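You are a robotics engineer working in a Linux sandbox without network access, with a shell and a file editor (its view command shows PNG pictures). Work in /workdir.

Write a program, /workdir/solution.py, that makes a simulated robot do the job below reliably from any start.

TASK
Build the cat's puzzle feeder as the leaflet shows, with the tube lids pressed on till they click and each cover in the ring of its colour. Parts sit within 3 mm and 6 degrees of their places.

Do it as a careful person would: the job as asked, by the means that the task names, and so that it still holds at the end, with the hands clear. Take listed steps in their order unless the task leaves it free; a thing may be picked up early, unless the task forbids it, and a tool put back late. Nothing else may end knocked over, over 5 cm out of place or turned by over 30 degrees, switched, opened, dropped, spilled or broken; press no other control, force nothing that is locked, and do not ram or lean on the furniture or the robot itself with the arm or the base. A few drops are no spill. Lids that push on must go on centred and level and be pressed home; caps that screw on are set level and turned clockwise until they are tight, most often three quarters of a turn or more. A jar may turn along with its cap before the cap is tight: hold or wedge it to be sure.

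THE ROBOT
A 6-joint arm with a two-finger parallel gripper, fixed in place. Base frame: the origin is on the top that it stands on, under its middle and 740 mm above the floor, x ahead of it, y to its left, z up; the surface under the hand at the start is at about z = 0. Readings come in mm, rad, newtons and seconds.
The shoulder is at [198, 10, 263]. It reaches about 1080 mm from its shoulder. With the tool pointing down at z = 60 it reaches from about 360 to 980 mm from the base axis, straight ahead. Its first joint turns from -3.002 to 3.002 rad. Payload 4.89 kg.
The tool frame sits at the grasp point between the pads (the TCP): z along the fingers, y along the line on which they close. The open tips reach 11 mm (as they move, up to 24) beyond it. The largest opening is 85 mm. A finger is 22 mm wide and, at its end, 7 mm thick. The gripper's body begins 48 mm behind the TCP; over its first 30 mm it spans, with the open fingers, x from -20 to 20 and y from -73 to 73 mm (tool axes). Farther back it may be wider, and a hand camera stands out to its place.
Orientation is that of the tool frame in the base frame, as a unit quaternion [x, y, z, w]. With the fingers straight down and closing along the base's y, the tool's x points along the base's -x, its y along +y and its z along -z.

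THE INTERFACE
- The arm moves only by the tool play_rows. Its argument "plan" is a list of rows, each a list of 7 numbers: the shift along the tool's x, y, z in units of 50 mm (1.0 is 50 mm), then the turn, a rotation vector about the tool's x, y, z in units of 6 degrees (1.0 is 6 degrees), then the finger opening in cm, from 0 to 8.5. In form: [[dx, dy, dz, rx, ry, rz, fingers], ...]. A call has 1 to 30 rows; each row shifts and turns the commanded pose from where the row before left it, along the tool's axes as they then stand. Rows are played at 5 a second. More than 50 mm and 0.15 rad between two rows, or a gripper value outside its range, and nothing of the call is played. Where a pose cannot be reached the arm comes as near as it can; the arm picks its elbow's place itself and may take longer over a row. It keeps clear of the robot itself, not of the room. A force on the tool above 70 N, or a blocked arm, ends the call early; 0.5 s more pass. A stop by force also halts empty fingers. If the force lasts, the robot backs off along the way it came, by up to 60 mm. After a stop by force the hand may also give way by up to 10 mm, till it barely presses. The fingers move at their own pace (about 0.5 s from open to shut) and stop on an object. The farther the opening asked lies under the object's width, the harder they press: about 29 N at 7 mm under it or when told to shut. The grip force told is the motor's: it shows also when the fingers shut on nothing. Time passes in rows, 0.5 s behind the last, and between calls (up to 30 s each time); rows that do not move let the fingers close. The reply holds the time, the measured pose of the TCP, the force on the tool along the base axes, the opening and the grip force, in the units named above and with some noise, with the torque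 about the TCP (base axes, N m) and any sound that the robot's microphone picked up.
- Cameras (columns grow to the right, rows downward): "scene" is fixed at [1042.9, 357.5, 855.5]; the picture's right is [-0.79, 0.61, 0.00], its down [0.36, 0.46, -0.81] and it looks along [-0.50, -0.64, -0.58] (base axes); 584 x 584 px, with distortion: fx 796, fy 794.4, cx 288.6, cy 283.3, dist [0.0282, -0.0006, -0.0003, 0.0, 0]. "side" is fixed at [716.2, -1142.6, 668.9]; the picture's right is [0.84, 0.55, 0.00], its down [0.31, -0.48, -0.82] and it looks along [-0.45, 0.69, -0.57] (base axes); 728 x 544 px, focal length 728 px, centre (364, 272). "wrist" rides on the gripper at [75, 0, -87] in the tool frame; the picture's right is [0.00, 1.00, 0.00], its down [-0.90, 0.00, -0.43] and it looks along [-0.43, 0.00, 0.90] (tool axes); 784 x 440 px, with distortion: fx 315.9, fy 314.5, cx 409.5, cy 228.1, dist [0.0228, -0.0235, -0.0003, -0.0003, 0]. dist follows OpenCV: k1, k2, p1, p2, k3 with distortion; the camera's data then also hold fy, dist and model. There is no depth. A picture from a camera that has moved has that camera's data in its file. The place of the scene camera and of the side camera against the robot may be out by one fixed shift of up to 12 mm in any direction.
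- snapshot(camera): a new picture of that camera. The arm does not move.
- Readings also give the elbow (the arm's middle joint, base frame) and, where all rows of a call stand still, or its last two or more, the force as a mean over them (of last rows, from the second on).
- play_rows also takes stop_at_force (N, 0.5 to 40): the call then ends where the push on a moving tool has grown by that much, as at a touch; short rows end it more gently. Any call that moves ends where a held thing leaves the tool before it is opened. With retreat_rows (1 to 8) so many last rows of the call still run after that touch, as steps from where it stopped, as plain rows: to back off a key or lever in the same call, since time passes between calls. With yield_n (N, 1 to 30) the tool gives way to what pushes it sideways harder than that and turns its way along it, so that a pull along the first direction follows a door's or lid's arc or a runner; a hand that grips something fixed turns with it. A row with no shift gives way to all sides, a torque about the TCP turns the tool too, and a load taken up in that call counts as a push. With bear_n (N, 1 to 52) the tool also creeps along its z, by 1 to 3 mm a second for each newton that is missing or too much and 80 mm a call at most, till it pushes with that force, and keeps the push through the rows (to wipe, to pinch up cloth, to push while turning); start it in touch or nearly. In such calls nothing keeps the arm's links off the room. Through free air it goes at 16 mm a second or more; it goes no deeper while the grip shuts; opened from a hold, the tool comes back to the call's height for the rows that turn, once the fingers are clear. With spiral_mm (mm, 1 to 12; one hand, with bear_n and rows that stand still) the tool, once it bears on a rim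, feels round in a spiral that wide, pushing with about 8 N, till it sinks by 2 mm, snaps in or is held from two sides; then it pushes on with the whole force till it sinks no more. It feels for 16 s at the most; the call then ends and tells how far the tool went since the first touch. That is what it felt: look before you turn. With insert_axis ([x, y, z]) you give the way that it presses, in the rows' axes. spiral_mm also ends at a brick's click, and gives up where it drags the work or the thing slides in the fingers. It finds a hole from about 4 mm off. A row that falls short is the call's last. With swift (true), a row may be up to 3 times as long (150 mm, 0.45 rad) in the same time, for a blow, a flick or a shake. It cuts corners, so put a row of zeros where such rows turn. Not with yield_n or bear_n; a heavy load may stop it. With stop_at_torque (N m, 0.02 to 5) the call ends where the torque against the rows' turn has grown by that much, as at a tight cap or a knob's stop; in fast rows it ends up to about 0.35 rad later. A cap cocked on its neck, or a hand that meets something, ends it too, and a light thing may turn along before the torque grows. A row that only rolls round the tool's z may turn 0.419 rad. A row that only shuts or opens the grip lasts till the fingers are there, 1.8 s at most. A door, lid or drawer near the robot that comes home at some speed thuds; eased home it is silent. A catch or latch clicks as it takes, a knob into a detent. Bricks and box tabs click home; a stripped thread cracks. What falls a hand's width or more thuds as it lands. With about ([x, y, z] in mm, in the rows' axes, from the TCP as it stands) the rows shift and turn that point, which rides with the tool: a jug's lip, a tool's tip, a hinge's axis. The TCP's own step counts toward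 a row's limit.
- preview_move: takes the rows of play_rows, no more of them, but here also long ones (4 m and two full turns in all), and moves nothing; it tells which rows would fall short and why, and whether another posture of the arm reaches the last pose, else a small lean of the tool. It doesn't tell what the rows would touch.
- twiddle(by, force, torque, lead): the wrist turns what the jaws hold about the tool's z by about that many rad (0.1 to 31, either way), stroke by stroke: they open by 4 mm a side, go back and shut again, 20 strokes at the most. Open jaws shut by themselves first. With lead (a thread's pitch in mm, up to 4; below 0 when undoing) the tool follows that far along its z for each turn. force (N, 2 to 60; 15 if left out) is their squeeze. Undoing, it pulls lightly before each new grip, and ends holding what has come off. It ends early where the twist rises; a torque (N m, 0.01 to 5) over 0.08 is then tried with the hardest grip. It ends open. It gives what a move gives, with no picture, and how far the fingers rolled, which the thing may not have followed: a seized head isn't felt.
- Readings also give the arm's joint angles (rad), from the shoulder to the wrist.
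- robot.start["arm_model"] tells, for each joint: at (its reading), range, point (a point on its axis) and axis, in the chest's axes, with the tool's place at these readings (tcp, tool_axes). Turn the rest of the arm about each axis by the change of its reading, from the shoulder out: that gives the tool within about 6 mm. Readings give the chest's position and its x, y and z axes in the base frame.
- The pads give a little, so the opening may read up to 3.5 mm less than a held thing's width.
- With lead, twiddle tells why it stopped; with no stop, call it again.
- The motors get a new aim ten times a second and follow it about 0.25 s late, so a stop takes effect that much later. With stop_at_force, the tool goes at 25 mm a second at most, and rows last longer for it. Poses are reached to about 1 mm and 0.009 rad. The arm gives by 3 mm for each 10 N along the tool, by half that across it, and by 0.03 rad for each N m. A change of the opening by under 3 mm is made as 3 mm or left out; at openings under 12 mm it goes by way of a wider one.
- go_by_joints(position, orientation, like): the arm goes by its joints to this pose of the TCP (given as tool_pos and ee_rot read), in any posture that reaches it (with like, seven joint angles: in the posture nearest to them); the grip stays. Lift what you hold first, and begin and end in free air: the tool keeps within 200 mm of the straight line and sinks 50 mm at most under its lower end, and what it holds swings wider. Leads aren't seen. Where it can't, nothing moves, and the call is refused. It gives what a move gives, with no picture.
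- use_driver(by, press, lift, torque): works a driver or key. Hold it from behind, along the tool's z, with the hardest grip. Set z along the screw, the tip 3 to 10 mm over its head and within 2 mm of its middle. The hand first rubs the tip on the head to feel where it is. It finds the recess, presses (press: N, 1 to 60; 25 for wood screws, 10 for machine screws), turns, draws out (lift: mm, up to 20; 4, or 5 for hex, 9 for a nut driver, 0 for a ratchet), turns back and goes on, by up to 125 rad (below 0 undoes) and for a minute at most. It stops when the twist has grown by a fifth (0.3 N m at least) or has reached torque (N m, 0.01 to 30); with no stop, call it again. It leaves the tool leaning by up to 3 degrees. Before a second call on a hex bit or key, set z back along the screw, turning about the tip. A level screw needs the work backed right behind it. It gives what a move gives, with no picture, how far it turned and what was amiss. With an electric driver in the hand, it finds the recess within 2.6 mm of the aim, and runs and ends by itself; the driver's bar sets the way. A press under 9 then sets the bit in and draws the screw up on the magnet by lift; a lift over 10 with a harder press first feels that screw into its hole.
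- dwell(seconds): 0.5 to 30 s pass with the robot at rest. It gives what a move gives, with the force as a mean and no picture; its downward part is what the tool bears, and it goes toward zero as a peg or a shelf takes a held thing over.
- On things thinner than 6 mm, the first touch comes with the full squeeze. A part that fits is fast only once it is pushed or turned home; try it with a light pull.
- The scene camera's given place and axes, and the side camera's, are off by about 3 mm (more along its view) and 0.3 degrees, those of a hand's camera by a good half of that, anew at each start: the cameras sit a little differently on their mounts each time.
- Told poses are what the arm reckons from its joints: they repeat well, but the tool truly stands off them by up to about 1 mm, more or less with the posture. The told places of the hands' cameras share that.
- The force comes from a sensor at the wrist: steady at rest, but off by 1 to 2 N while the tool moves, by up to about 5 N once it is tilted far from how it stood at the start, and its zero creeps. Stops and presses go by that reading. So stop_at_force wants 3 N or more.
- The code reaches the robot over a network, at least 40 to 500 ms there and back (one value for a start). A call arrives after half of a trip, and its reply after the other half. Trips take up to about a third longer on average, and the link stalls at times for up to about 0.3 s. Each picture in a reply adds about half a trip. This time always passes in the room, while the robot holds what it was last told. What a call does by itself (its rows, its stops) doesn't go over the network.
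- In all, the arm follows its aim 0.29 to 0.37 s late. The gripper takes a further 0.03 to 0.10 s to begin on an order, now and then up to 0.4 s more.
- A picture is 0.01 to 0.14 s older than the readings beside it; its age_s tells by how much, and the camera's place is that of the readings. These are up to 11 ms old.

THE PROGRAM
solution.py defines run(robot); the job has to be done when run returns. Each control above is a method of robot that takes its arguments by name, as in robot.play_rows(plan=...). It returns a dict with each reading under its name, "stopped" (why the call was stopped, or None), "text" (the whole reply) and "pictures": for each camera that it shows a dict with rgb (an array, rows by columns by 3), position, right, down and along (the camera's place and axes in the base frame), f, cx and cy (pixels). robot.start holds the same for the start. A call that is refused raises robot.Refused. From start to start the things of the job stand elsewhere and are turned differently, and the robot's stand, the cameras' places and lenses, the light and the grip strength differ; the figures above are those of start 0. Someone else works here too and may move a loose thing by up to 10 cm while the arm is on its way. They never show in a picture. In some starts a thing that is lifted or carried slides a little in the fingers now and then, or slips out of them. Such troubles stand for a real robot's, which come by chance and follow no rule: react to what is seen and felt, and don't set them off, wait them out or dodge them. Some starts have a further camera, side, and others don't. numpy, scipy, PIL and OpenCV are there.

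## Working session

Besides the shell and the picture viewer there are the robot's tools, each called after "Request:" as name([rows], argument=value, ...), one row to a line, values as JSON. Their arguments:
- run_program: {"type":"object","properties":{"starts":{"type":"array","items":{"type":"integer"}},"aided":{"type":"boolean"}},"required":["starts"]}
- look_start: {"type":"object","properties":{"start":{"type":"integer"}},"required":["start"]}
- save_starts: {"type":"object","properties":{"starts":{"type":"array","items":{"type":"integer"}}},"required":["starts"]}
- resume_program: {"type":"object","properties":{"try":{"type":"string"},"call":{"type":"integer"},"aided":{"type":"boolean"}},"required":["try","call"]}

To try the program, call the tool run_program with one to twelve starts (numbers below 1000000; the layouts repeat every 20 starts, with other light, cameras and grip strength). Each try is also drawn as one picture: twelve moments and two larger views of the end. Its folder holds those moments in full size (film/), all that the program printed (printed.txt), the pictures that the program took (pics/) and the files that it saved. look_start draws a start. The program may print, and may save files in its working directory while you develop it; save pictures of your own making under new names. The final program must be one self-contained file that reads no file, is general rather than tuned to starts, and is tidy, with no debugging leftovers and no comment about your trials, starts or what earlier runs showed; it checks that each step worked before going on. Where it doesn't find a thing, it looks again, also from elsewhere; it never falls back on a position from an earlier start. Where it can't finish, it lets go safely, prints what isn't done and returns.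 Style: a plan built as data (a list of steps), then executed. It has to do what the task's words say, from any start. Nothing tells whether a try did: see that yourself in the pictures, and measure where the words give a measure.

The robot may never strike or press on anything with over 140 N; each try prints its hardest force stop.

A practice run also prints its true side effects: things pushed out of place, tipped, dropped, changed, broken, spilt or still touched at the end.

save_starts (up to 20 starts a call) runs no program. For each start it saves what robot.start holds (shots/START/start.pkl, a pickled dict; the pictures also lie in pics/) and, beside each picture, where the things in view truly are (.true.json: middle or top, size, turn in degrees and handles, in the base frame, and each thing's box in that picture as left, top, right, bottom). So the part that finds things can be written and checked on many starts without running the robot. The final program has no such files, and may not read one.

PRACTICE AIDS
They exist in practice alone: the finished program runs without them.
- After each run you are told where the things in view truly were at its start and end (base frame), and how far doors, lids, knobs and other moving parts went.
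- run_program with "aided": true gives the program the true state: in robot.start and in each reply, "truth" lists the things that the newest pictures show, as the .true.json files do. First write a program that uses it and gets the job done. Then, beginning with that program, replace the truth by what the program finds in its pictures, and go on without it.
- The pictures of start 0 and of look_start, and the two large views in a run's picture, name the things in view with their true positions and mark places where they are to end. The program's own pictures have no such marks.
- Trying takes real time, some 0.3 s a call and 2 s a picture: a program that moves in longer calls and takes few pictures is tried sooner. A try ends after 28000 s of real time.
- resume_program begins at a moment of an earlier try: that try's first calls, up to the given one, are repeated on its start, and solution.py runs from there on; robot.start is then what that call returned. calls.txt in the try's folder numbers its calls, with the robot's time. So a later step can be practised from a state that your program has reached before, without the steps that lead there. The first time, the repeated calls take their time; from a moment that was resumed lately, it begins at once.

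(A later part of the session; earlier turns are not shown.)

```bash
cd /workdir; cat src/10_head.py src/20_shapes.py src/30_view.py
```

```text
"""Builds the cat's puzzle feeder: forks into the base, tubes onto the forks, lids, covers.

Parts are found by matching edge models to the hand camera's pictures. Grips and ways are
chosen with a model of the arm and the table. Lengths are in mm, in the robot's base frame.
"""
from dataclasses import dataclass, field, replace
from functools import cache, cached_property
from itertools import permutations

import cv2
import numpy as np
from scipy.spatial.transform import Rotation

X, Y, Z = np.eye(3)


# ---------------------------------------------------------------- poses (4 x 4 matrices)

def pose(position=(0, 0, 0), rotation=np.eye(3)):
    matrix = np.eye(4)
    matrix[:3, :3], matrix[:3, 3] = rotation, position
    return matrix


def shift(x=0.0, y=0.0, z=0.0):
    return pose((x, y, z))


def turn(axis, degrees):
    return pose(rotation=Rotation.from_rotvec(np.radians(degrees) * axis).as_matrix())


def inverse(matrix):
    return np.linalg.inv(matrix)


def transform(matrix, points):
    """Points (..., n, 3) moved by poses (..., 4, 4)."""
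    return points @ np.swapaxes(matrix[..., :3, :3], -1, -2) + matrix[..., None, :3, 3]


def twist(step):
    """The pose of a shift and a rotation vector, given as six numbers."""
    return pose(step[:3], Rotation.from_rotvec(step[3:]).as_matrix())


def difference(start, end):
    """Shift and rotation vector from one pose to another, in the axes of the first."""
    step = inverse(start) @ end
    return np.r_[step[:3, 3], Rotation.from_matrix(step[:3, :3]).as_rotvec()]


def between(start, end, share):
    return start @ twist(share * difference(start, end))


def heading(matrix):
    return np.degrees(np.arctan2(matrix[1, 0], matrix[0, 0]))


def tilt(matrix):
    return np.degrees(np.arccos(np.clip(matrix[2, 2], -1, 1)))


def distance(a, b):
    return np.linalg.norm(a[:3, 3] - b[:3, 3])


def unit(vectors):
    return vectors / np.maximum(np.linalg.norm(vectors, axis=-1, keepdims=True), 1e-9)


def hand(yaw, lean=0.0):
    """Fingers down, the camera looking toward yaw; lean swings the fingers toward the camera."""
    return turn(Z, yaw) @ turn(Y, 180 + lean)


@dataclass
class Solid:
    """A box whose upright edges may be rounded, up to a cylinder."""
    pose: np.ndarray
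    half: tuple
    rounding: float = 0.0

    def moved(self, by):
        return Solid(by @ self.pose, self.half, self.rounding)

    def distance(self, points):
        q = np.abs((points - self.pose[:3, 3]) @ self.pose[:3, :3]) - self.half
        x, y, z = q[..., 0] + self.rounding, q[..., 1] + self.rounding, q[..., 2]
        flat = np.hypot(np.maximum(x, 0), np.maximum(y, 0)) + np.minimum(np.maximum(x, y), 0)
        flat -= self.rounding
        return np.hypot(np.maximum(flat, 0), np.maximum(z, 0)) + np.minimum(np.maximum(flat, z), 0)

    def hides(self, points, eye):
        """Which points it hides from an eye."""
        toward, gone = unit(eye - points), np.full(len(points), 1.5)
        for _ in range(10):
            gap = self.distance(points + gone[:, None] * toward)
            gone = np.minimum(gone + np.maximum(gap, 0), np.linalg.norm(eye - points, axis=1))
        return gap < 0.7

    def hull(self):
        """Points whose convex hull is the solid."""
        angles = np.radians(np.arange(11.25, 360, 22.5))
        out = np.c_[np.cos(angles), np.sin(angles)]
        rim = np.sign(out) * (np.array(self.half[:2]) - self.rounding) + self.rounding * out
        ends = [np.c_[rim, np.full(len(rim), side * self.half[2])] for side in (-1, 1)]
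        return transform(self.pose, np.vstack(ends))


def box(x, y, z, rounding=0.0):
    """A solid from its ranges along the three axes."""
    limits = np.array([x, y, z], float)
    return Solid(pose(limits.mean(1)), tuple(np.ptp(limits, axis=1) / 2), rounding)


def cylinder(radius, low, high):
    return box((-radius, radius), (-radius, radius), (low, high), radius)


# ---------------------------------------------------------------- what the things look like

ALWAYS = np.zeros(3)


def straight(start, end, first=ALWAYS, second=None, step=3.0):
    """Samples of an edge, as rows of point, stretch of the edge and three face normals.

    A sample is seen where its first or second face is turned to the eye, and its third too.
    """
    start, end = np.array(start, float), np.array(end, float)
    count = max(round(np.linalg.norm(end - start) / step), 2)
    points = start + np.outer((np.arange(count) + 1) / (count + 1), end - start)
    faces = first, first if second is None else second, ALWAYS
    return np.array([[point, (end - start) / count, *faces] for point in points])


def circle(radius, z, first=None, second=None, third=None, count=48):
    """Samples of a level circle. Faces are given in degrees: 0 is outward, 90 is up."""
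    angles = np.linspace(0, 2 * np.pi, count, endpoint=False)
    out = np.c_[np.cos(angles), np.sin(angles), 0 * angles]
    faces = [0 * out if face is None else np.cos(np.radians(face)) * out + np.sin(np.radians(face)) * Z
             for face in (first, first if second is None else second, third)]
    return np.stack([radius * out + z * Z, np.cross(Z, out) * 2 * np.pi * radius / count, *faces], 1)


def rim(radius, z, upper, lower, count=48):
    """A circle between two faces that is an edge only as part of the outline."""
    return np.vstack([circle(radius, z, upper, third=lower + 180, count=count),
                      circle(radius, z, lower, third=upper + 180, count=count)])


def rectangle(x, y, z, corner=0.0, step=3.0):
    """The sides of a level rectangle that faces up, without its rounded corners."""
    return np.vstack([straight((x[0] + corner, side, z), (x[1] - corner, side, z), Z, step=step) for side in y]
                     + [straight((side, y[0] + corner, z), (side, y[1] - corner, z), Z, step=step) for side in x])


def moved(edges, by):
    edges = edges @ by[:3, :3].T
    edges[:, 0] += by[:3, 3]
    return edges


@dataclass(eq=False)
class Shape:
    """A kind of thing. Its frame has the origin under its middle and z upward."""
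    name: str
    solids: list                    # what the hand must keep clear of
    edges: np.ndarray               # see straight()
    barrels: list = field(default_factory=list)     # (axis samples, radius): outlines of round parts
    colour: str = ""
    spots: list = field(default_factory=list)       # points that show the colour
    round: bool = False             # its body is round about z
    period: float = 180.0           # the turn about z after which it looks the same; 0 for any
    rests: list = field(default_factory=list)       # ways of lying, other than upright
    pinches: list = field(default_factory=list)     # (width, yaws, height, depths of the finger tips)
    topples: tuple = (0,)           # tilts from which it falls onto its foot
    sure: float = 0.5               # the score from which a find is beyond doubt
    slant: float = 10.0             # the lean of the fingers up to which it is seated without a new grip
    entry: float = 0.0              # how deep it goes into its seat
    recess: float = 0.0             # how deep other things may lie in it

    def outline(self, eyes):
        """Edge points, their directions and which are seen, for eyes (n, 3) in its frame."""
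        eyes = eyes.astype(np.float32)
        points, along, *faces = np.moveaxis(self.edges.astype(np.float32), 1, 0)
        least = 0.04 * np.linalg.norm(eyes, axis=1, keepdims=True)
        facing = [(eyes @ face.T - np.sum(points * face, 1) > least) | ~face.any(1) for face in faces]
        seen = (facing[0] | facing[1]) & facing[2]
        size = (len(eyes), len(points), 3)
        parts = [(np.broadcast_to(points, size), np.broadcast_to(along, size), seen)]
        for line, radius in self.barrels:
            line, stretch = line[:, 0].astype(np.float32), line[0, 1].astype(np.float32)
            axis = unit(stretch)
            across = eyes - line[0] - np.outer((eyes - line[0]) @ axis, axis)
            near = np.minimum(radius / np.linalg.norm(across, axis=1, keepdims=True), 1)
            for side in (-1, 1):
                out = near * unit(across) + side * np.sqrt(1 - near ** 2) * np.cross(axis, unit(across))
                side_line = line + radius * out[:, None]
                parts.append((side_line, np.broadcast_to(stretch, side_line.shape),
                              np.repeat(near < 0.6, len(line), 1)))
        return [np.concatenate(column, 1) for column in zip(*parts)]

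    @cached_property
    def hull(self):
        return np.vstack([solid.hull() for solid in self.solids])

    @cached_property
    def balls(self):
        """Points on its surface, as balls without size."""
        low, high = (np.vstack([solid.hull()[first:first + 16] for solid in self.solids]) for first in (0, 16))
        points = np.linspace(low, high, int(np.ptp(self.hull[:, 2]) / 30) + 2)[:, ::2].reshape(-1, 3)
        return np.c_[points, np.ones(len(points))]

    @cached_property
    def middle(self):
        return (self.hull.min(0) + self.hull.max(0)) / 2

    def thinned(self, count):
        """The same shape with about so many edge samples."""
        every = max(round(len(self.edges) / count), 1)
        return replace(self, edges=self.edges[::every],
                       barrels=[(line[every // 2::every], radius) for line, radius in self.barrels
                                if len(line) > every // 2])


BASE_TOP, SLOT_FLOOR, BOARD_TOP, POCKET_FLOOR = 24.0, 6.0, 12.0, 6.0
SLOTS = [(x, 40.0) for x in (-93.0, -31.0, 31.0, 93.0)]
WELLS = [(x, -42.0) for x in (-78.0, 0.0, 78.0)]
FORK_HEIGHT, TUBE_HEIGHT, PIN_HEIGHT, LID_HEIGHT = 115.0, 78.0, 56.0, 13.0
ALL_ROUND = range(0, 360, 15)
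TUBE_FOOT, LID_FOOT, COVER_FOOT = 54.0, 122.0, 17.0       # heights in the finished feeder


def base_shape():
    edges = [rectangle((-124.7, 124.7), (-79.8, 79.8), BASE_TOP, corner=16, step=8)]
    edges += [rectangle((x - 8.5, x + 8.5), (y - 15.5, y + 15.5), BASE_TOP) for x, y in SLOTS]
    edges += [moved(circle(radius, BASE_TOP, 90, count=36), shift(*well))
              for well in WELLS for radius in (22.55, 29, 33.9)]
    spots = [(x, y, BASE_TOP) for x in (-112, -62, 0, 62, 112) for y in (4, 68)]
    return Shape("base", [box((-125, 125), (-80, 80), (0, BASE_TOP), 12)], np.vstack(edges),
                 colour="wood", spots=spots, period=360, recess=BASE_TOP - COVER_FOOT)


def fork_shape():
    top, notch = FORK_HEIGHT, FORK_HEIGHT - 14
    edges = []
    for sy in (-1, 1):
        edges += [straight((-8, 15 * sy, top), (8, 15 * sy, top), Z, sy * Y, step=2),
                  straight((-8, 15 * sy, 2), (8, 15 * sy, 2), -Z, sy * Y, step=4),
                  straight((-8, 6.5 * sy, top), (8, 6.5 * sy, top), Z, step=4),
                  straight((8 * sy, -15, 2), (8 * sy, 15, 2), -Z, sy * X, step=5),
                  straight((8 * sy, -3.5, notch), (8 * sy, 3.5, notch), sy * X)]
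        for sx in (-1, 1):
            edges += [straight((8 * sx, 15 * sy, 6), (8 * sx, 15 * sy, top), sx * X, sy * Y, step=6),
                      straight((8 * sx, 6.5 * sy, top), (8 * sx, 15 * sy, top), Z, sx * X, step=2),
                      straight((8 * sx, 3.5 * sy, notch), (8 * sx, 3.5 * sy, top - 3), sx * X, step=3.5)]
    return Shape("fork", [box((-8, 8), (-15, 15), (0, top))], np.vstack(edges), colour="wood",
                 spots=[(0, y, z) for y in (-9, 9) for z in (20, 50, 80, 108)],
                 rests=[turn(Y, 90), turn(X, 90)],
                 slant=32, entry=18,
                 pinches=[(16, (90, 270), 100, (12, 5)), (30, (0, 180), 100, (12, 5))])


def tube_shape():
    edges = [circle(19.05, TUBE_HEIGHT, 90, 0), circle(17.05, TUBE_HEIGHT, 90), rim(18.3, 1.5, 0, -90, 30)]
    barrels = [(straight((0, 0, 4), (0, 0, TUBE_HEIGHT), step=4), 18.8)]
    for side in (-90, 90):
        pin = shift(z=PIN_HEIGHT) @ turn(Y, side)
        edges += [moved(np.vstack([rim(2.9, 29.1, 90, 0, 12), rim(5.7, 21.1, 90, 0, 18),
                                   rim(5.7, 18.4, 0, -90, 18)]), pin)]
        barrels += [(moved(straight((0, 0, 23), (0, 0, 29.5), step=1.5), pin), 2.9)]
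    return Shape("tube", [cylinder(19, 0, TUBE_HEIGHT),
                          box((-29.5, 29.5), (-3, 3), (PIN_HEIGHT - 3, PIN_HEIGHT + 3))],
                 np.vstack(edges), barrels, colour="glass",
                 spots=[(x, y, z) for x, y in ((-8, -8), (8, 8), (8, -8)) for z in (30, 48, 66)],
                 round=True, rests=[turn(X, 90)], sure=0.35, entry=14,
                 pinches=[(38, (0, 180), 66, (10, 5)), (38, ALL_ROUND, 66, (10, 5))])


def lid_shape():
    edges = [circle(20.8, LID_HEIGHT, 90, third=0), circle(20.8, LID_HEIGHT, 90, third=225),
             rim(21.65, 11.7, 45, 0), circle(21.6, 0, 0, -90), circle(7.7, LID_HEIGHT, 90, count=30),
             circle(19.5, 0, -90), circle(7.7, 11, -90, count=30)]
    return Shape("lid", [cylinder(21.7, 0, LID_HEIGHT)], np.vstack(edges),
                 barrels=[(straight((0, 0, 0), (0, 0, LID_HEIGHT)), 21.65)], colour="orange",
                 spots=list(circle(15, LID_HEIGHT - 1, count=8)[:, 0]), round=True, period=0,
                 rests=[turn(X, angle) for angle in (25, 180, 155, 90)], sure=0.6, topples=(0, 30, 60), entry=10,
                 pinches=[(43.3, ALL_ROUND, 8, (5.5, 4, 2.5))])


def cover_shape(colour):
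    edges = [circle(26.8, 6.5, 0, -90), circle(27, 10.8, 70), circle(7.05, 40, 90, count=30),
             circle(22, 0, -90)]
    return Shape(colour + " cover", [cylinder(27, 0, 13), cylinder(16, 13, 18), cylinder(9, 18, 40)],
                 np.vstack(edges), barrels=[(straight((0, 0, 24), (0, 0, 36)), 8.5)], colour=colour,
                 spots=list(circle(18, 14, count=8)[:, 0]) + [(0, 0, 35)], round=True, period=0,
                 rests=[turn(X, 122)], topples=(0, 20, 35), slant=32, entry=7,
                 pinches=[(17.7, ALL_ROUND, 32, (9, 5))])


def board_shape():
    return Shape("board", [box((-130, 130), (-90, 90), (0, BOARD_TOP), 8)],
                 rectangle((-130, 130), (-90, 90), BOARD_TOP, corner=12, step=8), colour="slate",
                 spots=[(x, y, BOARD_TOP) for x in (-115, -45, 45, 115) for y in (-72, 0, 76)],
                 recess=BOARD_TOP - POCKET_FLOOR)


def leaflet_shape():
    panel = shift(y=-96) @ turn(X, 60.5)
    return Shape("leaflet", [box((-210, 210), (3, 304), (-5, 1)).moved(panel),
                             box((-150, 150), (-60, 96), (0, 60)), box((-110, 110), (0, 96), (0, 170))],
                 moved(rectangle((-210, 210), (0, 304), 0, step=10), panel), period=360, sure=0.4,
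                 spots=[(panel @ shift(x, y))[:3, 3] for x in (-160, -50, 50, 160) for y in (50, 150, 250)])


BASE, FORK, TUBE, LID = base_shape(), fork_shape(), tube_shape(), lid_shape()
BOARD, LEAFLET = board_shape(), leaflet_shape()
COVERS = {colour: cover_shape(colour) for colour in ("green", "red", "blue")}


@dataclass(eq=False)
class Thing:
    shape: Shape
    pose: np.ndarray
    score: float = 0.0
    placed: bool = False
    checked: bool = False           # seen from close by
    tries: int = 0                  # how often the hand has gone for it

    @property
    def middle(self):
        return transform(self.pose, self.shape.middle[None])[0]

    @property
    def solids(self):
        return [solid.moved(self.pose) for solid in self.shape.solids]


def solids_of(things, *without):
    return [solid for thing in things if thing not in without for solid in thing.solids]


# ---------------------------------------------------------------- pictures

# hue and its span in degrees, least and most saturation, with the table taken as grey
COLOURS = {"orange": (22, 18, 0.38, 2), "wood": (40, 28, 0.2, 2), "red": (0, 14, 0.35, 2),
           "green": (125, 28, 0.2, 2), "blue": (218, 16, 0.4, 2), "teal": (180, 16, 0.27, 2),
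           "slate": (212, 22, 0.15, 0.5), "glass": (195, 45, 0.04, 0.5)}


def finger_hulls(opening):
    """Point sets in the tool frame whose hulls cover the gripper as its camera sees it."""
    tip, gap = finger_reach(opening), opening / 2
    profiles = [(11.5, [(gap - 0.3, tip), (gap + 7.5, tip), (gap - 0.3, tip - 38), (gap + 7.5, tip - 38)]),
                (8, [(gap + 6, tip - 6), (gap + 15, tip - 12), (gap + 17, tip - 40), (gap + 6, tip - 40)]),
                (20, [(gap, tip - 41), (gap + 14, tip - 41), (22, -90), (5, -90)]),
                (12, [(gap, tip - 38), (gap + 32, tip - 44), (70 + 0.1 * opening, -80), (20, -90)]),
                (30, [(0, -64), (40, -64), (0, -90), (40, -90)])]
    return [np.array([(x, side * y, z) for x in (-half, half) for y, z in profile])
            for half, profile in profiles for side in (-1, 1)]


def sample(image, pixels):
    """Values of an image at pixel places (..., 2), interpolated."""
    flat = np.asarray(pixels, np.float32).reshape(-1, 2)
    rows = np.pad(flat, ((0, 1024 - len(flat) % 1024), (0, 0))).reshape(-1, 1024, 2)
    values = cv2.remap(image, rows, None, cv2.INTER_LINEAR)
    return values.reshape(-1, *image.shape[2:])[:len(flat)].reshape(*pixels.shape[:-1], *image.shape[2:])


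def camera_pose(picture):
    axes = np.c_[picture["right"], picture["down"], picture["along"]]
    return pose(picture["position"], Rotation.from_matrix(axes).as_matrix())


@dataclass
class Mount:
    """Where the hand camera is told to sit on the tool, and how it truly sits against that."""
    told: np.ndarray
    error: np.ndarray = field(default_factory=pose)
    balance: np.ndarray = field(default_factory=lambda: np.ones(3, np.float32))


class View:
    """A picture of the hand camera, freed of its lens's distortion."""

    def __init__(self, picture, mount, opening, load=()):
        self.mount, self.told = mount, camera_pose(picture)
        self.lens = np.array([[picture["f"], 0, picture["cx"]],
                              [0, picture.get("fy", picture["f"]), picture["cy"]], [0, 0, 1]])
        raw = np.asarray(picture["rgb"])[..., :3].astype(np.float32)
        source, _ = cv2.initUndistortRectifyMap(self.lens, np.array(picture.get("dist", np.zeros(5))),
                                                None, self.lens, raw.shape[1::-1], cv2.CV_32FC2)
        self.rgb = cv2.GaussianBlur(cv2.remap(raw, source, None, cv2.INTER_CUBIC), (0, 0), 0.7)
        self.clear = np.all((source > 4) & (source < np.array(raw.shape[1::-1]) - 5), -1).astype(np.float32)
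        for hull in [*finger_hulls(opening), *load]:
            outline = cv2.convexHull(np.round(self.project(transform(self.tool, hull))).astype(np.int32))
            cv2.fillConvexPoly(self.clear, outline, 0)
        self.fields = {}

    @property
    def camera(self):
        return self.told @ self.mount.error

    @property
    def tool(self):
        return self.told @ inverse(self.mount.told)

    def project(self, points):
        """Pixel places of points; those beside or behind the camera land far outside."""
        local = transform(inverse(self.camera), points) @ self.lens.T
        return np.clip(local[..., :2] / np.maximum(local[..., 2:], 1.0), -9000, 9000)

    def shows(self, points):
        return sample(self.clear, self.project(points)) > 0.99

    @cached_property
    def gradients(self):
        return [cv2.Sobel(self.rgb, cv2.CV_32F, dx, 1 - dx, scale=1 / 8) for dx in (1, 0)]

    @cached_property
    def grain(self):
        """The gradient that noise alone makes."""
        gx, gy = self.gradients
        return max(float(np.median(np.sqrt(np.sum(gx * gx + gy * gy, -1))[self.clear > 0])), 0.8)

    def forget(self):
        """Keeps only the newest of the derived pictures."""
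        self.fields = dict(list(self.fields.items())[-3:])

    def edges(self, blur):
        """The direction of edges as a doubled angle, of length 1 on a plain edge; then the mask."""
        if blur not in self.fields:
            self.forget()
            gx, gy = self.gradients
            xx, yy, xy = np.sum(gx * gx, -1), np.sum(gy * gy, -1), np.sum(gx * gy, -1)
            doubled = np.dstack([yy - xx, -2 * xy]) / (xx + yy + (2.5 * self.grain) ** 2)[..., None]
            self.fields[blur] = np.dstack([cv2.GaussianBlur(doubled, (0, 0), blur), self.clear])
        return self.fields[blur]

    def colour(self, name):
        """How much each pixel has the named colour, from 0 to 1, or edges nearby; then the mask."""
        if name not in self.fields:
            self.forget()
            if name:
                hue, saturation, value = cv2.split(cv2.cvtColor(self.rgb * self.mount.balance / 255, cv2.COLOR_RGB2HSV))
                middle, span, least, most = COLOURS[name]
                off = np.abs((hue - middle + 180) % 360 - 180)
                share = 0.5 + np.minimum.reduce([(span - off) / 6, (saturation / least - 1) * 2,
                                                 (most - saturation) / 0.1, (value - 0.1) / 0.05])
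            else:
                plain = np.linalg.norm(self.edges(1.0)[..., :2], axis=-1) > 0.3
                share = cv2.dilate(plain.astype(np.float32), np.ones((17, 17)))
            self.fields[name] = np.dstack([np.clip(share, 0, 1), self.clear])
        return self.fields[name]
```

```bash
cd /workdir; cat src/40_fit.py src/45_find.py src/70_bench.py
```

```text
# ---------------------------------------------------------------- fitting shapes to pictures

def drawn(view, poses, points, along):
    """Pixel places and stretches in a view of edge samples (n, m, 3) of a shape at n poses."""
    matrix = (view.lens @ (inverse(view.camera) @ poses)[:, :3]).astype(np.float32)
    place = transform(matrix, points)
    ahead = along @ np.swapaxes(matrix[:, :, :3], 1, 2)
    depth = np.maximum(place[..., 2:], 1.0)
    pixels = place[..., :2] / depth
    return pixels, (ahead[..., :2] - pixels * ahead[..., 2:]) / depth


def eyes_of(view, poses):
    return np.einsum("nji,nj->ni", poses[:, :3, :3], view.camera[:3, 3] - poses[:, :3, 3])


def edge_match(shape, poses, view, blur):
    """For each pose and edge sample: how well the view has that edge, and its share of the
    whole outline, which is zero where the view does not show its place."""
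    points, along, seen = shape.outline(eyes_of(view, poses))
    pixels, stretches = drawn(view, poses, points, along)
    found = sample(view.edges(blur), pixels)
    dx, dy = stretches[..., 0], stretches[..., 1]
    square = dx * dx + dy * dy + 1e-6
    match = (found[..., 0] * (dx * dx - dy * dy) + found[..., 1] * 2 * dx * dy) / square
    lengths = np.sqrt(square) * seen
    return match, lengths / np.maximum(lengths.sum(1, keepdims=True), 1e-3) * (found[..., 2] > 0.99)


def unhidden(shape, place, view, others):
    """Which edge samples of a shape no other solid hides."""
    points = transform(place, shape.outline(eyes_of(view, place[None]))[0][0])
    eye, middle = view.camera[:3, 3], points.mean(0)
    size = np.linalg.norm(points - middle, axis=1).max()
    free = np.ones(len(points), bool)
    for solid in others:
        if solid.distance(np.linspace(middle, eye, 24)).min() < size + 10:
            free &= ~solid.hides(points, eye)
    return free


def edge_offsets(view, pixels, normals, reach):
    """How far along each normal the likeliest edge lies, in pixels, and how plain it is."""
    steps = np.arange(-np.ceil(reach) - 1, np.ceil(reach) + 1.1, 0.5)
    places = pixels[:, None] + steps[:, None] * normals[:, None]
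    gx, gy = (sample(gradient, places) for gradient in view.gradients)
    nx, ny = normals[:, 0, None, None], normals[:, 1, None, None]
    across, along = np.sum((gx * nx + gy * ny) ** 2, -1), np.sum((gy * nx - gx * ny) ** 2, -1)
    strength = np.sqrt(across)
    plain = np.maximum(across - 3 * along, 0) / (across + (3 * view.grain) ** 2)
    peak = (strength[:, 1:-1] >= strength[:, :-2]) & (strength[:, 1:-1] > strength[:, 2:])
    peak &= sample(view.clear, places)[:, 1:-1] > 0.99
    best = 1 + np.argmax(peak * plain[:, 1:-1] * np.exp(-(steps[1:-1] / reach) ** 2), 1)
    rows = np.arange(len(pixels))
    before, at, after = (strength[rows, np.clip(best + i, 0, len(steps) - 1)] for i in (-2, 0, 2))
    finer = np.clip(0.5 * (after - before) / np.maximum(2 * at - before - after, 1e-3), -0.5, 0.5)
    return steps[best] + finer, plain[rows, best] * peak[rows, best - 1]


def edge_equations(shape, place, pivot, view, free, reach):
    """Offsets of the edges, their weights, and how they change as the pivot or the camera moves."""
    points, along, seen = shape.outline(eyes_of(view, place[None]))
    pixels, stretches = drawn(view, place[None], points, along)
    used = seen[0] & free & (sample(view.clear, pixels[0]) > 0.99)
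    if not used.any():
        return np.zeros(0), np.zeros(0), np.zeros((0, 12))
    points, pixels, stretches = transform(place, points[0, used]), pixels[0, used], stretches[0, used]
    normals = unit(stretches @ np.array([[0, 1], [-1, 0]]))
    offsets, plain = edge_offsets(view, pixels, normals, reach)
    weights = np.minimum(np.linalg.norm(stretches, axis=1) / 3, 1.5) * plain / (1 + (offsets / (0.35 * reach)) ** 2)
    local = transform(inverse(view.camera), points)
    pull = np.c_[normals, -np.sum(normals * pixels, 1)] @ view.lens / local[:, 2:]
    own = pull @ view.camera[:3, :3].T @ pivot[:3, :3]
    return offsets, weights, np.c_[own, np.cross(transform(inverse(pivot), points), own),
                                   -pull, -np.cross(local, pull)]


def fit(shape, start, views, freedom, others, reaches, pivot=None, mount=None):
    """The pose near start at which a shape's edges lie on those of the views.

    freedom tells how far it may move: mm along the pivot's axes, then degrees about them. The
    pivot is an upright frame at its middle unless given. Edges are sought as many pixels
    away as each of the reaches. With a mount, the camera's seat on the hand is fitted too.
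    """
    first = pivot = pose(transform(start, shape.middle[None])[0]) if pivot is None else pivot
    riding = inverse(pivot) @ start
    count = 12 if mount else 6
    stiffness = np.r_[freedom[:3], np.radians(freedom[3:]), 1.5, 1.5, 3.0, [0.004] * 3][:count] ** -2
    free = [unhidden(shape, start, view, others) for view in views]
    for reach in reaches:
        offsets, weights, slopes = (np.concatenate(column) for column in zip(
            *[edge_equations(shape, pivot @ riding, pivot, view, mask, reach) for view, mask in zip(views, free)]))
        weighted = slopes[:, :count].T * weights / (0.8 * reach) ** 2
        gone = np.r_[difference(first, pivot), difference(pose(), mount.error) if mount else []]
        step = np.linalg.solve(weighted @ slopes[:, :count] + np.diag(stiffness),
                               weighted @ offsets - gone * stiffness)
        pivot = pivot @ twist(step[:6])
        if mount:
            mount.error = mount.error @ twist(step[6:])
    return pivot @ riding


def support(shape, place, view, others=(), blur=0.6):
    """The share of a shape's edges that a view bears out, and the share that it could show."""
    match, share = edge_match(shape, place[None], view, blur)
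    share = share[0] * unhidden(shape, place, view, others)
    return float(match[0] @ share / max(share.sum(), 1e-3)), float(share.sum())


# ---------------------------------------------------------------- finding things

TABLE = (-60.0, 680.0), (-1120.0, 200.0)        # where things may lie, in x and y
LEVEL, LOOSE = (4, 4, 2, 0.05, 0.05, 8), (6, 6, 6, 10, 10, 10)       # freedoms for fit()


def grid(region, step):
    return np.stack(np.meshgrid(*(np.arange(*limits, step) for limits in region), [0.0]), -1).reshape(-1, 3)


def balance(views):
    """Gains for red, green and blue that make the table grey."""
    points = grid(((200, 620), (-1000, 100)), 20)
    colours = np.vstack([sample(view.rgb, view.project(points))[view.shows(points)] for view in views])
    colours = colours[(colours.max(1) < 245) & (colours.min(1) > 60)]
    return np.median(colours.mean(1, keepdims=True) / colours, 0)


def footings(cells, known, radius):
    """Pairs of a height and the cells at which a thing of some radius may rest that high."""
    bare = np.ones(len(cells), bool)
    for thing in known:
        for height in {BOARD: (POCKET_FLOOR, BOARD_TOP), BASE: (BASE_TOP,)}.get(thing.shape, ()):
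            inside = np.abs(transform(inverse(thing.pose), cells)[:, :2]) - thing.shape.solids[0].half[:2]
            bare &= inside.max(1) > -radius
            yield height, cells[inside.max(1) < 8]
    yield 0.0, cells[bare]


def tint(colour, points, views):
    """The share of the views in which points (n, m, 3) have a colour."""
    total, count = np.zeros(len(points)), np.zeros(len(points))
    for view in views:
        found = sample(view.colour(colour), view.project(points))
        shown = found[..., 1] > 0.99
        total += np.sum(found[..., 0] * shown, 1)
        count += shown.sum(1)
    return total / np.maximum(count, min(len(views), 2) * points.shape[1])


def likeness(shape, poses, views, blur):
    """How well a shape's edges match the views at each of many poses."""
    total, count = np.zeros(len(poses)), np.zeros(len(poses))
    middles = transform(poses, shape.middle[None])[:, 0]
    for view in views:
        inside = np.flatnonzero(np.all(np.abs(view.project(middles) - view.lens[:2, 2])
                                       < 1.2 * view.lens[:2, 2], 1))
        for batch in np.array_split(inside, len(inside) // 1500 + 1):
            if len(batch):
                match, share = edge_match(shape, poses[batch], view, blur)
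                total[batch] += np.sum(match * share, 1)
                count[batch] += share.sum(1)
    return total / (count + 0.5)


def score(shape, place, views, others):
    """How sure it is that a shape stands at a pose: 0.5 or more where it does."""
    matches, shares = np.array([support(shape, place, view, others) for view in views]).T
    spots = transform(place[None], np.array(shape.spots))
    coloured = 1.0 if shape.colour == "glass" else tint(shape.colour, spots, views)[0]
    return float(matches @ shares / (shares.sum() + 0.15) * min(0.4 + coloured, 1))


def scan(shape, rest, views, known, region, keep):
    """The likeliest poses, well apart, of a shape that rests in one way somewhere in a region."""
    lying = shift(*-transform(rest, shape.middle[None])[0]) @ rest
    body = transform(lying, shape.hull)
    radius = np.linalg.norm(body[:, :2], axis=1).max()
    step = float(np.clip(round(radius / 12), 3, 12))
    level = abs(rest[2, 2]) > 0.999
    yaws = [0] if shape.round and level else np.arange(0, shape.period if level else 360,
                                                       np.degrees(1.5 * step / radius))
    turned = np.array([turn(Z, yaw) @ lying for yaw in yaws], np.float32)
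    rough, found, scores = shape.thinned(24), [np.zeros((0, 4, 4))], [[]]
    for height, cells in footings(grid(region, step), known if shape.pinches else [], radius):
        middles = cells + (height - body[:, 2].min()) * Z
        around = middles[:, None] + 9 * np.array([X, Y, -X, -Y])
        middles = middles[tint(shape.colour, around, views) > 0.3]
        for first in range(0, len(middles), 1000):
            poses = np.repeat(turned[None], len(middles[first:first + 1000]), 0)
            poses[:, :, :3, 3] += middles[first:first + 1000, None]
            poses = poses.reshape(-1, 4, 4)
            poses = poses[tint(shape.colour, transform(poses, np.array(shape.spots)), views) > 0.5]
            found.append(poses)
            scores.append(likeness(rough, poses, views, step / 2))
    poses = np.concatenate(found)[np.argsort(-np.concatenate(scores))[:4000]]
    poses = poses[np.argsort(-likeness(shape.thinned(90), poses, views, step / 2))]
    finer = np.linspace(-1, 1, 7) * step
    nudges = np.array([shift(x, y) @ turn(Z, np.degrees(spin / radius))
                       for x in finer for y in finer for spin in (finer if len(yaws) > 1 else [0])])
    best = []
    while len(poses) and len(best) < keep:
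        middles = transform(poses, shape.middle[None])[:, 0]
        rough = pose(poses[0, :3, 3] - middles[0], Rotation.from_matrix(poses[0, :3, :3]).as_matrix())
        near = nudges @ rough
        near[:, :3, 3] += middles[0]
        best.append(near[np.argmax(likeness(shape.thinned(120), near, views, max(step / 5, 1.0)))])
        poses = poses[np.linalg.norm((middles - middles[0])[:, :2], axis=1) > 2 * step + 8]
    return best


def locate(shape, guess, views, others, freedom=LOOSE, pivot=None):
    """The thing of this shape that lies near a guess, with its score."""
    pivot = pose(Thing(shape, guess).middle) if pivot is None else pivot
    steps = np.linspace(-1.3, 1.3, 9)
    shifts = np.array([pivot @ shift(x * freedom[0], y * freedom[1]) @ inverse(pivot) for x in steps for y in steps])
    likeliest = shifts[np.argmax(likeness(shape.thinned(90), shifts @ guess, views, 2.0))] @ guess
    starts, reaches = [guess, likeliest], (6, 4.5, 3.5, 2.5, 2, 1.5, 1.5)
    if shape.round and shape.period:
        guess = fit(shape, likeliest, views, freedom, others, reaches[:3], pivot)
        if freedom[5] > 5:
            spun = np.array([guess @ turn(Z, angle) for angle in range(-90, 90, 5)])
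            guess = spun[np.argmax(likeness(shape, spun, views, 1.0))]
        offsets = np.minimum(freedom[:3], 1.5) * np.array([0 * X, X, Y, Z, -X, -Y, -Z])
        starts = [guess @ shift(*offset) for offset in offsets]
        reaches = reaches[2:]
    places = [fit(shape, start, views, freedom, others, reaches, pivot) for start in starts]
    scores = [score(shape, place, views, others) for place in places]
    return Thing(shape, places[int(np.argmax(scores))], max(scores))


def levelled(place):
    return pose(place[:3, 3]) @ turn(Z, heading(place))


def locate_resting(shape, guess, views, others):
    """Like locate, but takes a thing as upright, or as lying this way round, unless it plainly is not."""
    found = locate(shape, guess, views, others)
    if tilt(found.pose) < 9:
        middle = shift(*shape.middle)
        rival = locate(shape, levelled(found.pose @ middle) @ inverse(middle), views, others, LEVEL)
        return rival if rival.score > found.score - 0.04 else found
    if tilt(found.pose) > 60 and shape.period:
        rival = locate(shape, found.pose @ shift(z=2 * shape.middle[2]) @ turn(X, 180), views, others)
        return rival if rival.score > found.score else found
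    return found


def overlaps(thing, others):
    """Whether a thing's core lies inside another thing, or under the table."""
    solids = [solid.moved(shift(z=-other.shape.recess)) for other in others for solid in other.solids] + STAND
    body = thing.solids[0].hull()
    core = np.vstack([body.mean(0) + size * (body - body.mean(0)) for size in (0.15, 0.3, 0.45, 0.6)])
    inside = np.any([core[:, 2] < -2] + [solid.distance(core) < 0 for solid in solids], 0)
    return inside.mean() > 0.25


def nearest_views(views, point, count):
    """The views that show a point best."""
    return sorted(views, key=lambda view: np.linalg.norm(view.camera[:3, 3] - point)
                  + 1000 * (not view.shows(point[None])[0]))[:count]


def find(shape, count, views, known, region=TABLE):
    """Up to count things of a shape that the views show and that are not yet known."""
    found = []
    for rest in [pose(), *shape.rests]:
        others = solids_of(known) + STAND
        for guess in scan(shape, rest, views, known, region, 2 * count + 2):
            if not overlaps(Thing(shape, guess), known):
                near = nearest_views(views, Thing(shape, guess).middle, 6)
                found.append(locate(shape, guess, near, others, LOOSE if shape.pinches else LEVEL))
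        kept = []
        for thing in sorted(found, key=lambda thing: -thing.score):
            if thing.score > 0.6 * shape.sure and not overlaps(thing, known + kept):
                kept.append(thing)
        found = kept[:count]
        if len(found) == count and found[-1].score > shape.sure:
            break
    return found


def find_cloth(views):
    """The heap of cloth, as columns that grow higher toward its middle."""
    cells = grid(TABLE, 30)
    teal = tint("teal", cells[:, None] + 9 * np.array([X, Y, -X, -Y]) + 15 * Z, views) > 0.55
    _, patches = cv2.connectedComponents(teal.astype(np.uint8).reshape(len(set(cells[:, 1])), -1))
    sizes = np.bincount(patches.ravel())[1:]
    if sizes.max(initial=0) < 4:
        return []
    heap = (patches == np.argmax(sizes) + 1).astype(np.uint8)
    heap = cv2.morphologyEx(heap, cv2.MORPH_CLOSE, np.ones((3, 3)))
    inward = cv2.distanceTransform(heap, cv2.DIST_L2, 3).ravel()
    columns = [cylinder(20, 0, min(45 * depth, 125)).moved(shift(*cell))
               for cell, depth in zip(cells, inward) if depth]
    return [Thing(Shape("cloth", columns, np.zeros(0), recess=200), pose())]


# ---------------------------------------------------------------- knowing the table

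STOCK = {BASE: 1, BOARD: 2, LEAFLET: 1, **dict.fromkeys(COVERS.values(), 1), LID: 3, FORK: 4, TUBE: 3}

# x, y, z, yaw and lean of the hand for views that together cover the table
SURVEY = [(450, 40, 390, -90, -15), (290, 10, 390, -90, -15), (230, -230, 390, -45, -15),
          (600, -350, 390, -180, -15), (260, -520, 390, 0, 0), (500, -600, 390, -180, 0),
          (480, -740, 310, -120, -15), (200, -750, 340, -45, -15), (200, -800, 380, 0, 0)]

# where things may reach up to, as long as the table has not been seen
UNSEEN = [box((-80, 100), (-900, -230), (0, 275)), box((100, 700), (-1150, 220), (0, 150))]


class Bench:
    """What stands on the table, kept up to date from the camera."""

    def __init__(self, arm):
        self.arm, self.things, self.mistakes = arm, [], []
        self.random = np.random.default_rng(0)
        self.surveys = 0

    def all(self, shape):
        return [thing for thing in self.things if thing.shape is shape]

    @property
    def base(self):
        if not self.all(BASE):
            raise Trouble("the base is not in sight")
        return self.all(BASE)[0]

    def solids(self, *without):
        """The solids of all things but these and the one in the hand."""
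        held = [self.arm.load.thing] if self.arm.load else []
        return solids_of(self.things, *without, *held)

    def space(self, opening=None, without=(), load=None):
        """The room for the hand as it is now, or with another opening or load."""
        if opening is None:
            opening, load = self.arm.width, self.arm.load
        unseen = [] if self.all(LEAFLET) else UNSEEN[:1] if self.things else UNSEEN
        heights = [np.ptp(thing.shape.hull[:, 2]) for thing in self.things if thing.shape.pinches and not thing.placed]
        carry = max(heights + [40]) + BOARD_TOP + 12 if load and not self.missing() else CARRY
        return Space(self.arm.kinematics, self.solids(*without) + unseen, opening,
                     [load.balls] if load else [], carry)

    def go(self, goal):
        self.arm.travel(goal, self.space())

    def tour(self, choices):
        """A view from the first pose that can be reached out of each list of poses."""
        views = []
        for poses in choices:
            space = self.space()
            for tool in np.array(poses)[space.room_at(poses) > 12][:3]:
                if space.way(self.arm.aim, tool) is not None:
                    self.arm.travel(tool, space)
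                    views.append(self.arm.look())
                    break
        return views

    def around(self, point, ranges):
        """Views of a point from all round, one from each of the ranges."""
        choices, first = [], heading(self.arm.aim) + 180
        yaws = sorted((first + np.arange(len(ranges)) * 360 / len(ranges) + 190) % 360 - 190)
        for yaw, far in zip(yaws, ranges):
            tools = [hand(yaw + swing, lean) for lean in (0, -15, 15, -30, 30, -45, -60) for swing in (0, 25, -25)]
            cameras = [tool @ self.arm.mount.told for tool in tools]
            choices.append([shift(*(point - camera[:3, 3] - far * camera[:3, 2])) @ tool
                            for tool, camera in zip(tools, cameras)])
        return self.tour(choices)

    def survey(self):
        """Looks over the whole table, each time from other places, and finds what is not known."""
        spread = np.array([35, 35, 15, 20, 5]) * min(self.surveys, 1)
        places = [[np.array(place) + self.random.uniform(-1, 1, 5) * spread for _ in range(4)] + [place]
                  for place in SURVEY]
        views = self.tour([[pose(place[:3]) @ hand(*place[3:]) for place in near] for near in places])
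        self.surveys += 1
        if len(views) < 2:
            raise Trouble("the table cannot be overlooked")
        if not self.things:
            self.arm.mount.balance = balance(views)
            self.things = find_cloth(views)
            for base in find(BASE, 1, views, self.things):
                self.calibrate(base, views)
        self.review(views, TABLE)

    def calibrate(self, base, views):
        """Fits the camera's seat on the hand to views of the base, which lies flat on the table."""
        flat = shift(*base.pose[:2, 3]) @ turn(Z, heading(base.pose))
        base.pose = fit(BASE, flat, views, (8, 8, 0.2, 0.1, 0.1, 4), self.solids(base),
                        (6, 5, 4, 3, 3, 2, 2, 1.5, 1.5, 1.5), mount=self.arm.mount)

    def move(self, thing, place):
        """Notes a thing's new pose; what is built on the base goes with it."""
        if thing.shape is BASE:
            for part in self.things:
                if part.placed:
                    part.pose = place @ inverse(thing.pose) @ part.pose
        thing.pose = place

    def shown(self, thing, views):
        """The views that would show most of a thing from near enough."""
        others = self.solids(thing) + STAND
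        return [view for view in nearest_views(views, thing.middle, 6)
                if support(thing.shape, thing.pose, view, others)[1] > (0.5 if thing.shape.pinches else 0.25)]

    def measure(self, thing, views, flat=False):
        """Refines a thing's pose from views. Returns whether it is where it was thought to be.

        With flat, its height and tilt are taken as known.
        """
        others = self.solids(thing) + STAND
        if thing.shape.pinches and len(views) > 1 and not flat:
            found = locate_resting(thing.shape, thing.pose, views, others)
        else:
            found = locate(thing.shape, thing.pose, views, others, (4, 4, 0.02, 0.01, 0.01, 3))
        there = found.score > 0.75 * thing.shape.sure
        note("measure", thing, found, len(views))
        if there:
            self.move(thing, found.pose)
            thing.score = found.score
        return there

    def confirms(self, thing, view):
        """Whether one view alone does not speak against a thing's pose."""
        match, share = support(thing.shape, thing.pose, view, self.solids(thing) + STAND, blur=1.0)
        note("confirms", match, share)
        return share < (0.3 if thing.shape.pinches else 0.04) or match > (0.4 if thing.shape.pinches else 0.9) * thing.shape.sure

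    def check_neighbours(self, centre, views):
        """Measures the loose parts near a thing anew, and looks for any that is gone."""
        for thing in list(self.things):
            if thing.shape.pinches and not thing.placed and 0 < distance(thing.pose, centre.pose) < 150:
                shown = self.shown(thing, views)
                if len(shown) > 1 and not self.measure(thing, shown):
                    raise Trouble(f"a {thing.shape.name} nearby has moved", thing.middle, thing)

    def forget(self, thing):
        """Drops a thing; one that was never seen well will not be believed at that place again."""
        self.things.remove(thing)
        if not thing.checked and thing.score < 0.9 * thing.shape.sure:
            self.mistakes.append(thing)

    def review(self, views, region):
        """Drops the loose things that are gone from a region and finds the missing ones in it."""
        held = self.arm.load.thing if self.arm.load else None
        old_base = self.all(BASE)
        for thing in list(self.things):
            inside = all(low < at < high for at, (low, high) in zip(thing.middle, region))
            if inside and thing.shape in STOCK and thing is not held and not thing.placed:
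                shown = self.shown(thing, views)
                if len(shown) > 1 and not self.measure(thing, shown):
                    self.things.remove(thing)
        for shape, count in STOCK.items():
            missing = count - len(self.all(shape))
            if missing:
                known = [thing for thing in self.things if thing is not held and not (shape is BASE and thing.placed)]
                known += [thing for thing in self.mistakes if thing.shape is shape]
                found = find(shape, missing, views, known, region)
                found = [thing for thing in found if region is TABLE or thing.score > 0.85 * shape.sure]
                if shape is BASE and found and old_base:
                    self.move(old_base[0], found[0].pose)
                self.things += [thing for thing in found if self.beside_cloth(thing)]
                note("found", shape.name, *found)

    def beside_cloth(self, thing):
        """Whether a find is more than a fold of the cloth. The cloth is not where a sure part is."""
        for cloth in self.things:
            if cloth.shape.name == "cloth" and thing.shape.pinches:
                gaps = [column.distance(thing.middle * [1, 1, 0]) for column in cloth.solids]
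                if thing.score < thing.shape.sure and min(gaps, default=50) < 10:
                    return False
                cloth.shape.solids = [column for column, gap in zip(cloth.solids, gaps) if gap > 30]
        return True

    def search(self, point):
        """Looks round a point for what has changed there. Returns the views."""
        point = np.array([*point[:2], 20.0])
        region = [(max(at - 190, low), min(at + 190, high)) for at, (low, high) in zip(point, TABLE)]
        views = self.around(point, (350, 330, 350, 330))
        if len(views) > 1:
            self.review(views, region)
        return views

    def missing(self):
        return [shape for shape, count in STOCK.items()
                if len(self.all(shape)) < count and (shape.pinches or shape is BASE)]

    def ring_colours(self, views):
        """The colour of the ring round each well."""
        rings = np.array([transform(self.base.pose @ shift(*well), circle(31.5, BASE_TOP)[:, 0]) for well in WELLS])
        shares = {colour: tint(colour, rings, views) for colour in COVERS}
        return max(permutations(COVERS), key=lambda order: sum(shares[colour][i] for i, colour in enumerate(order)))
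```

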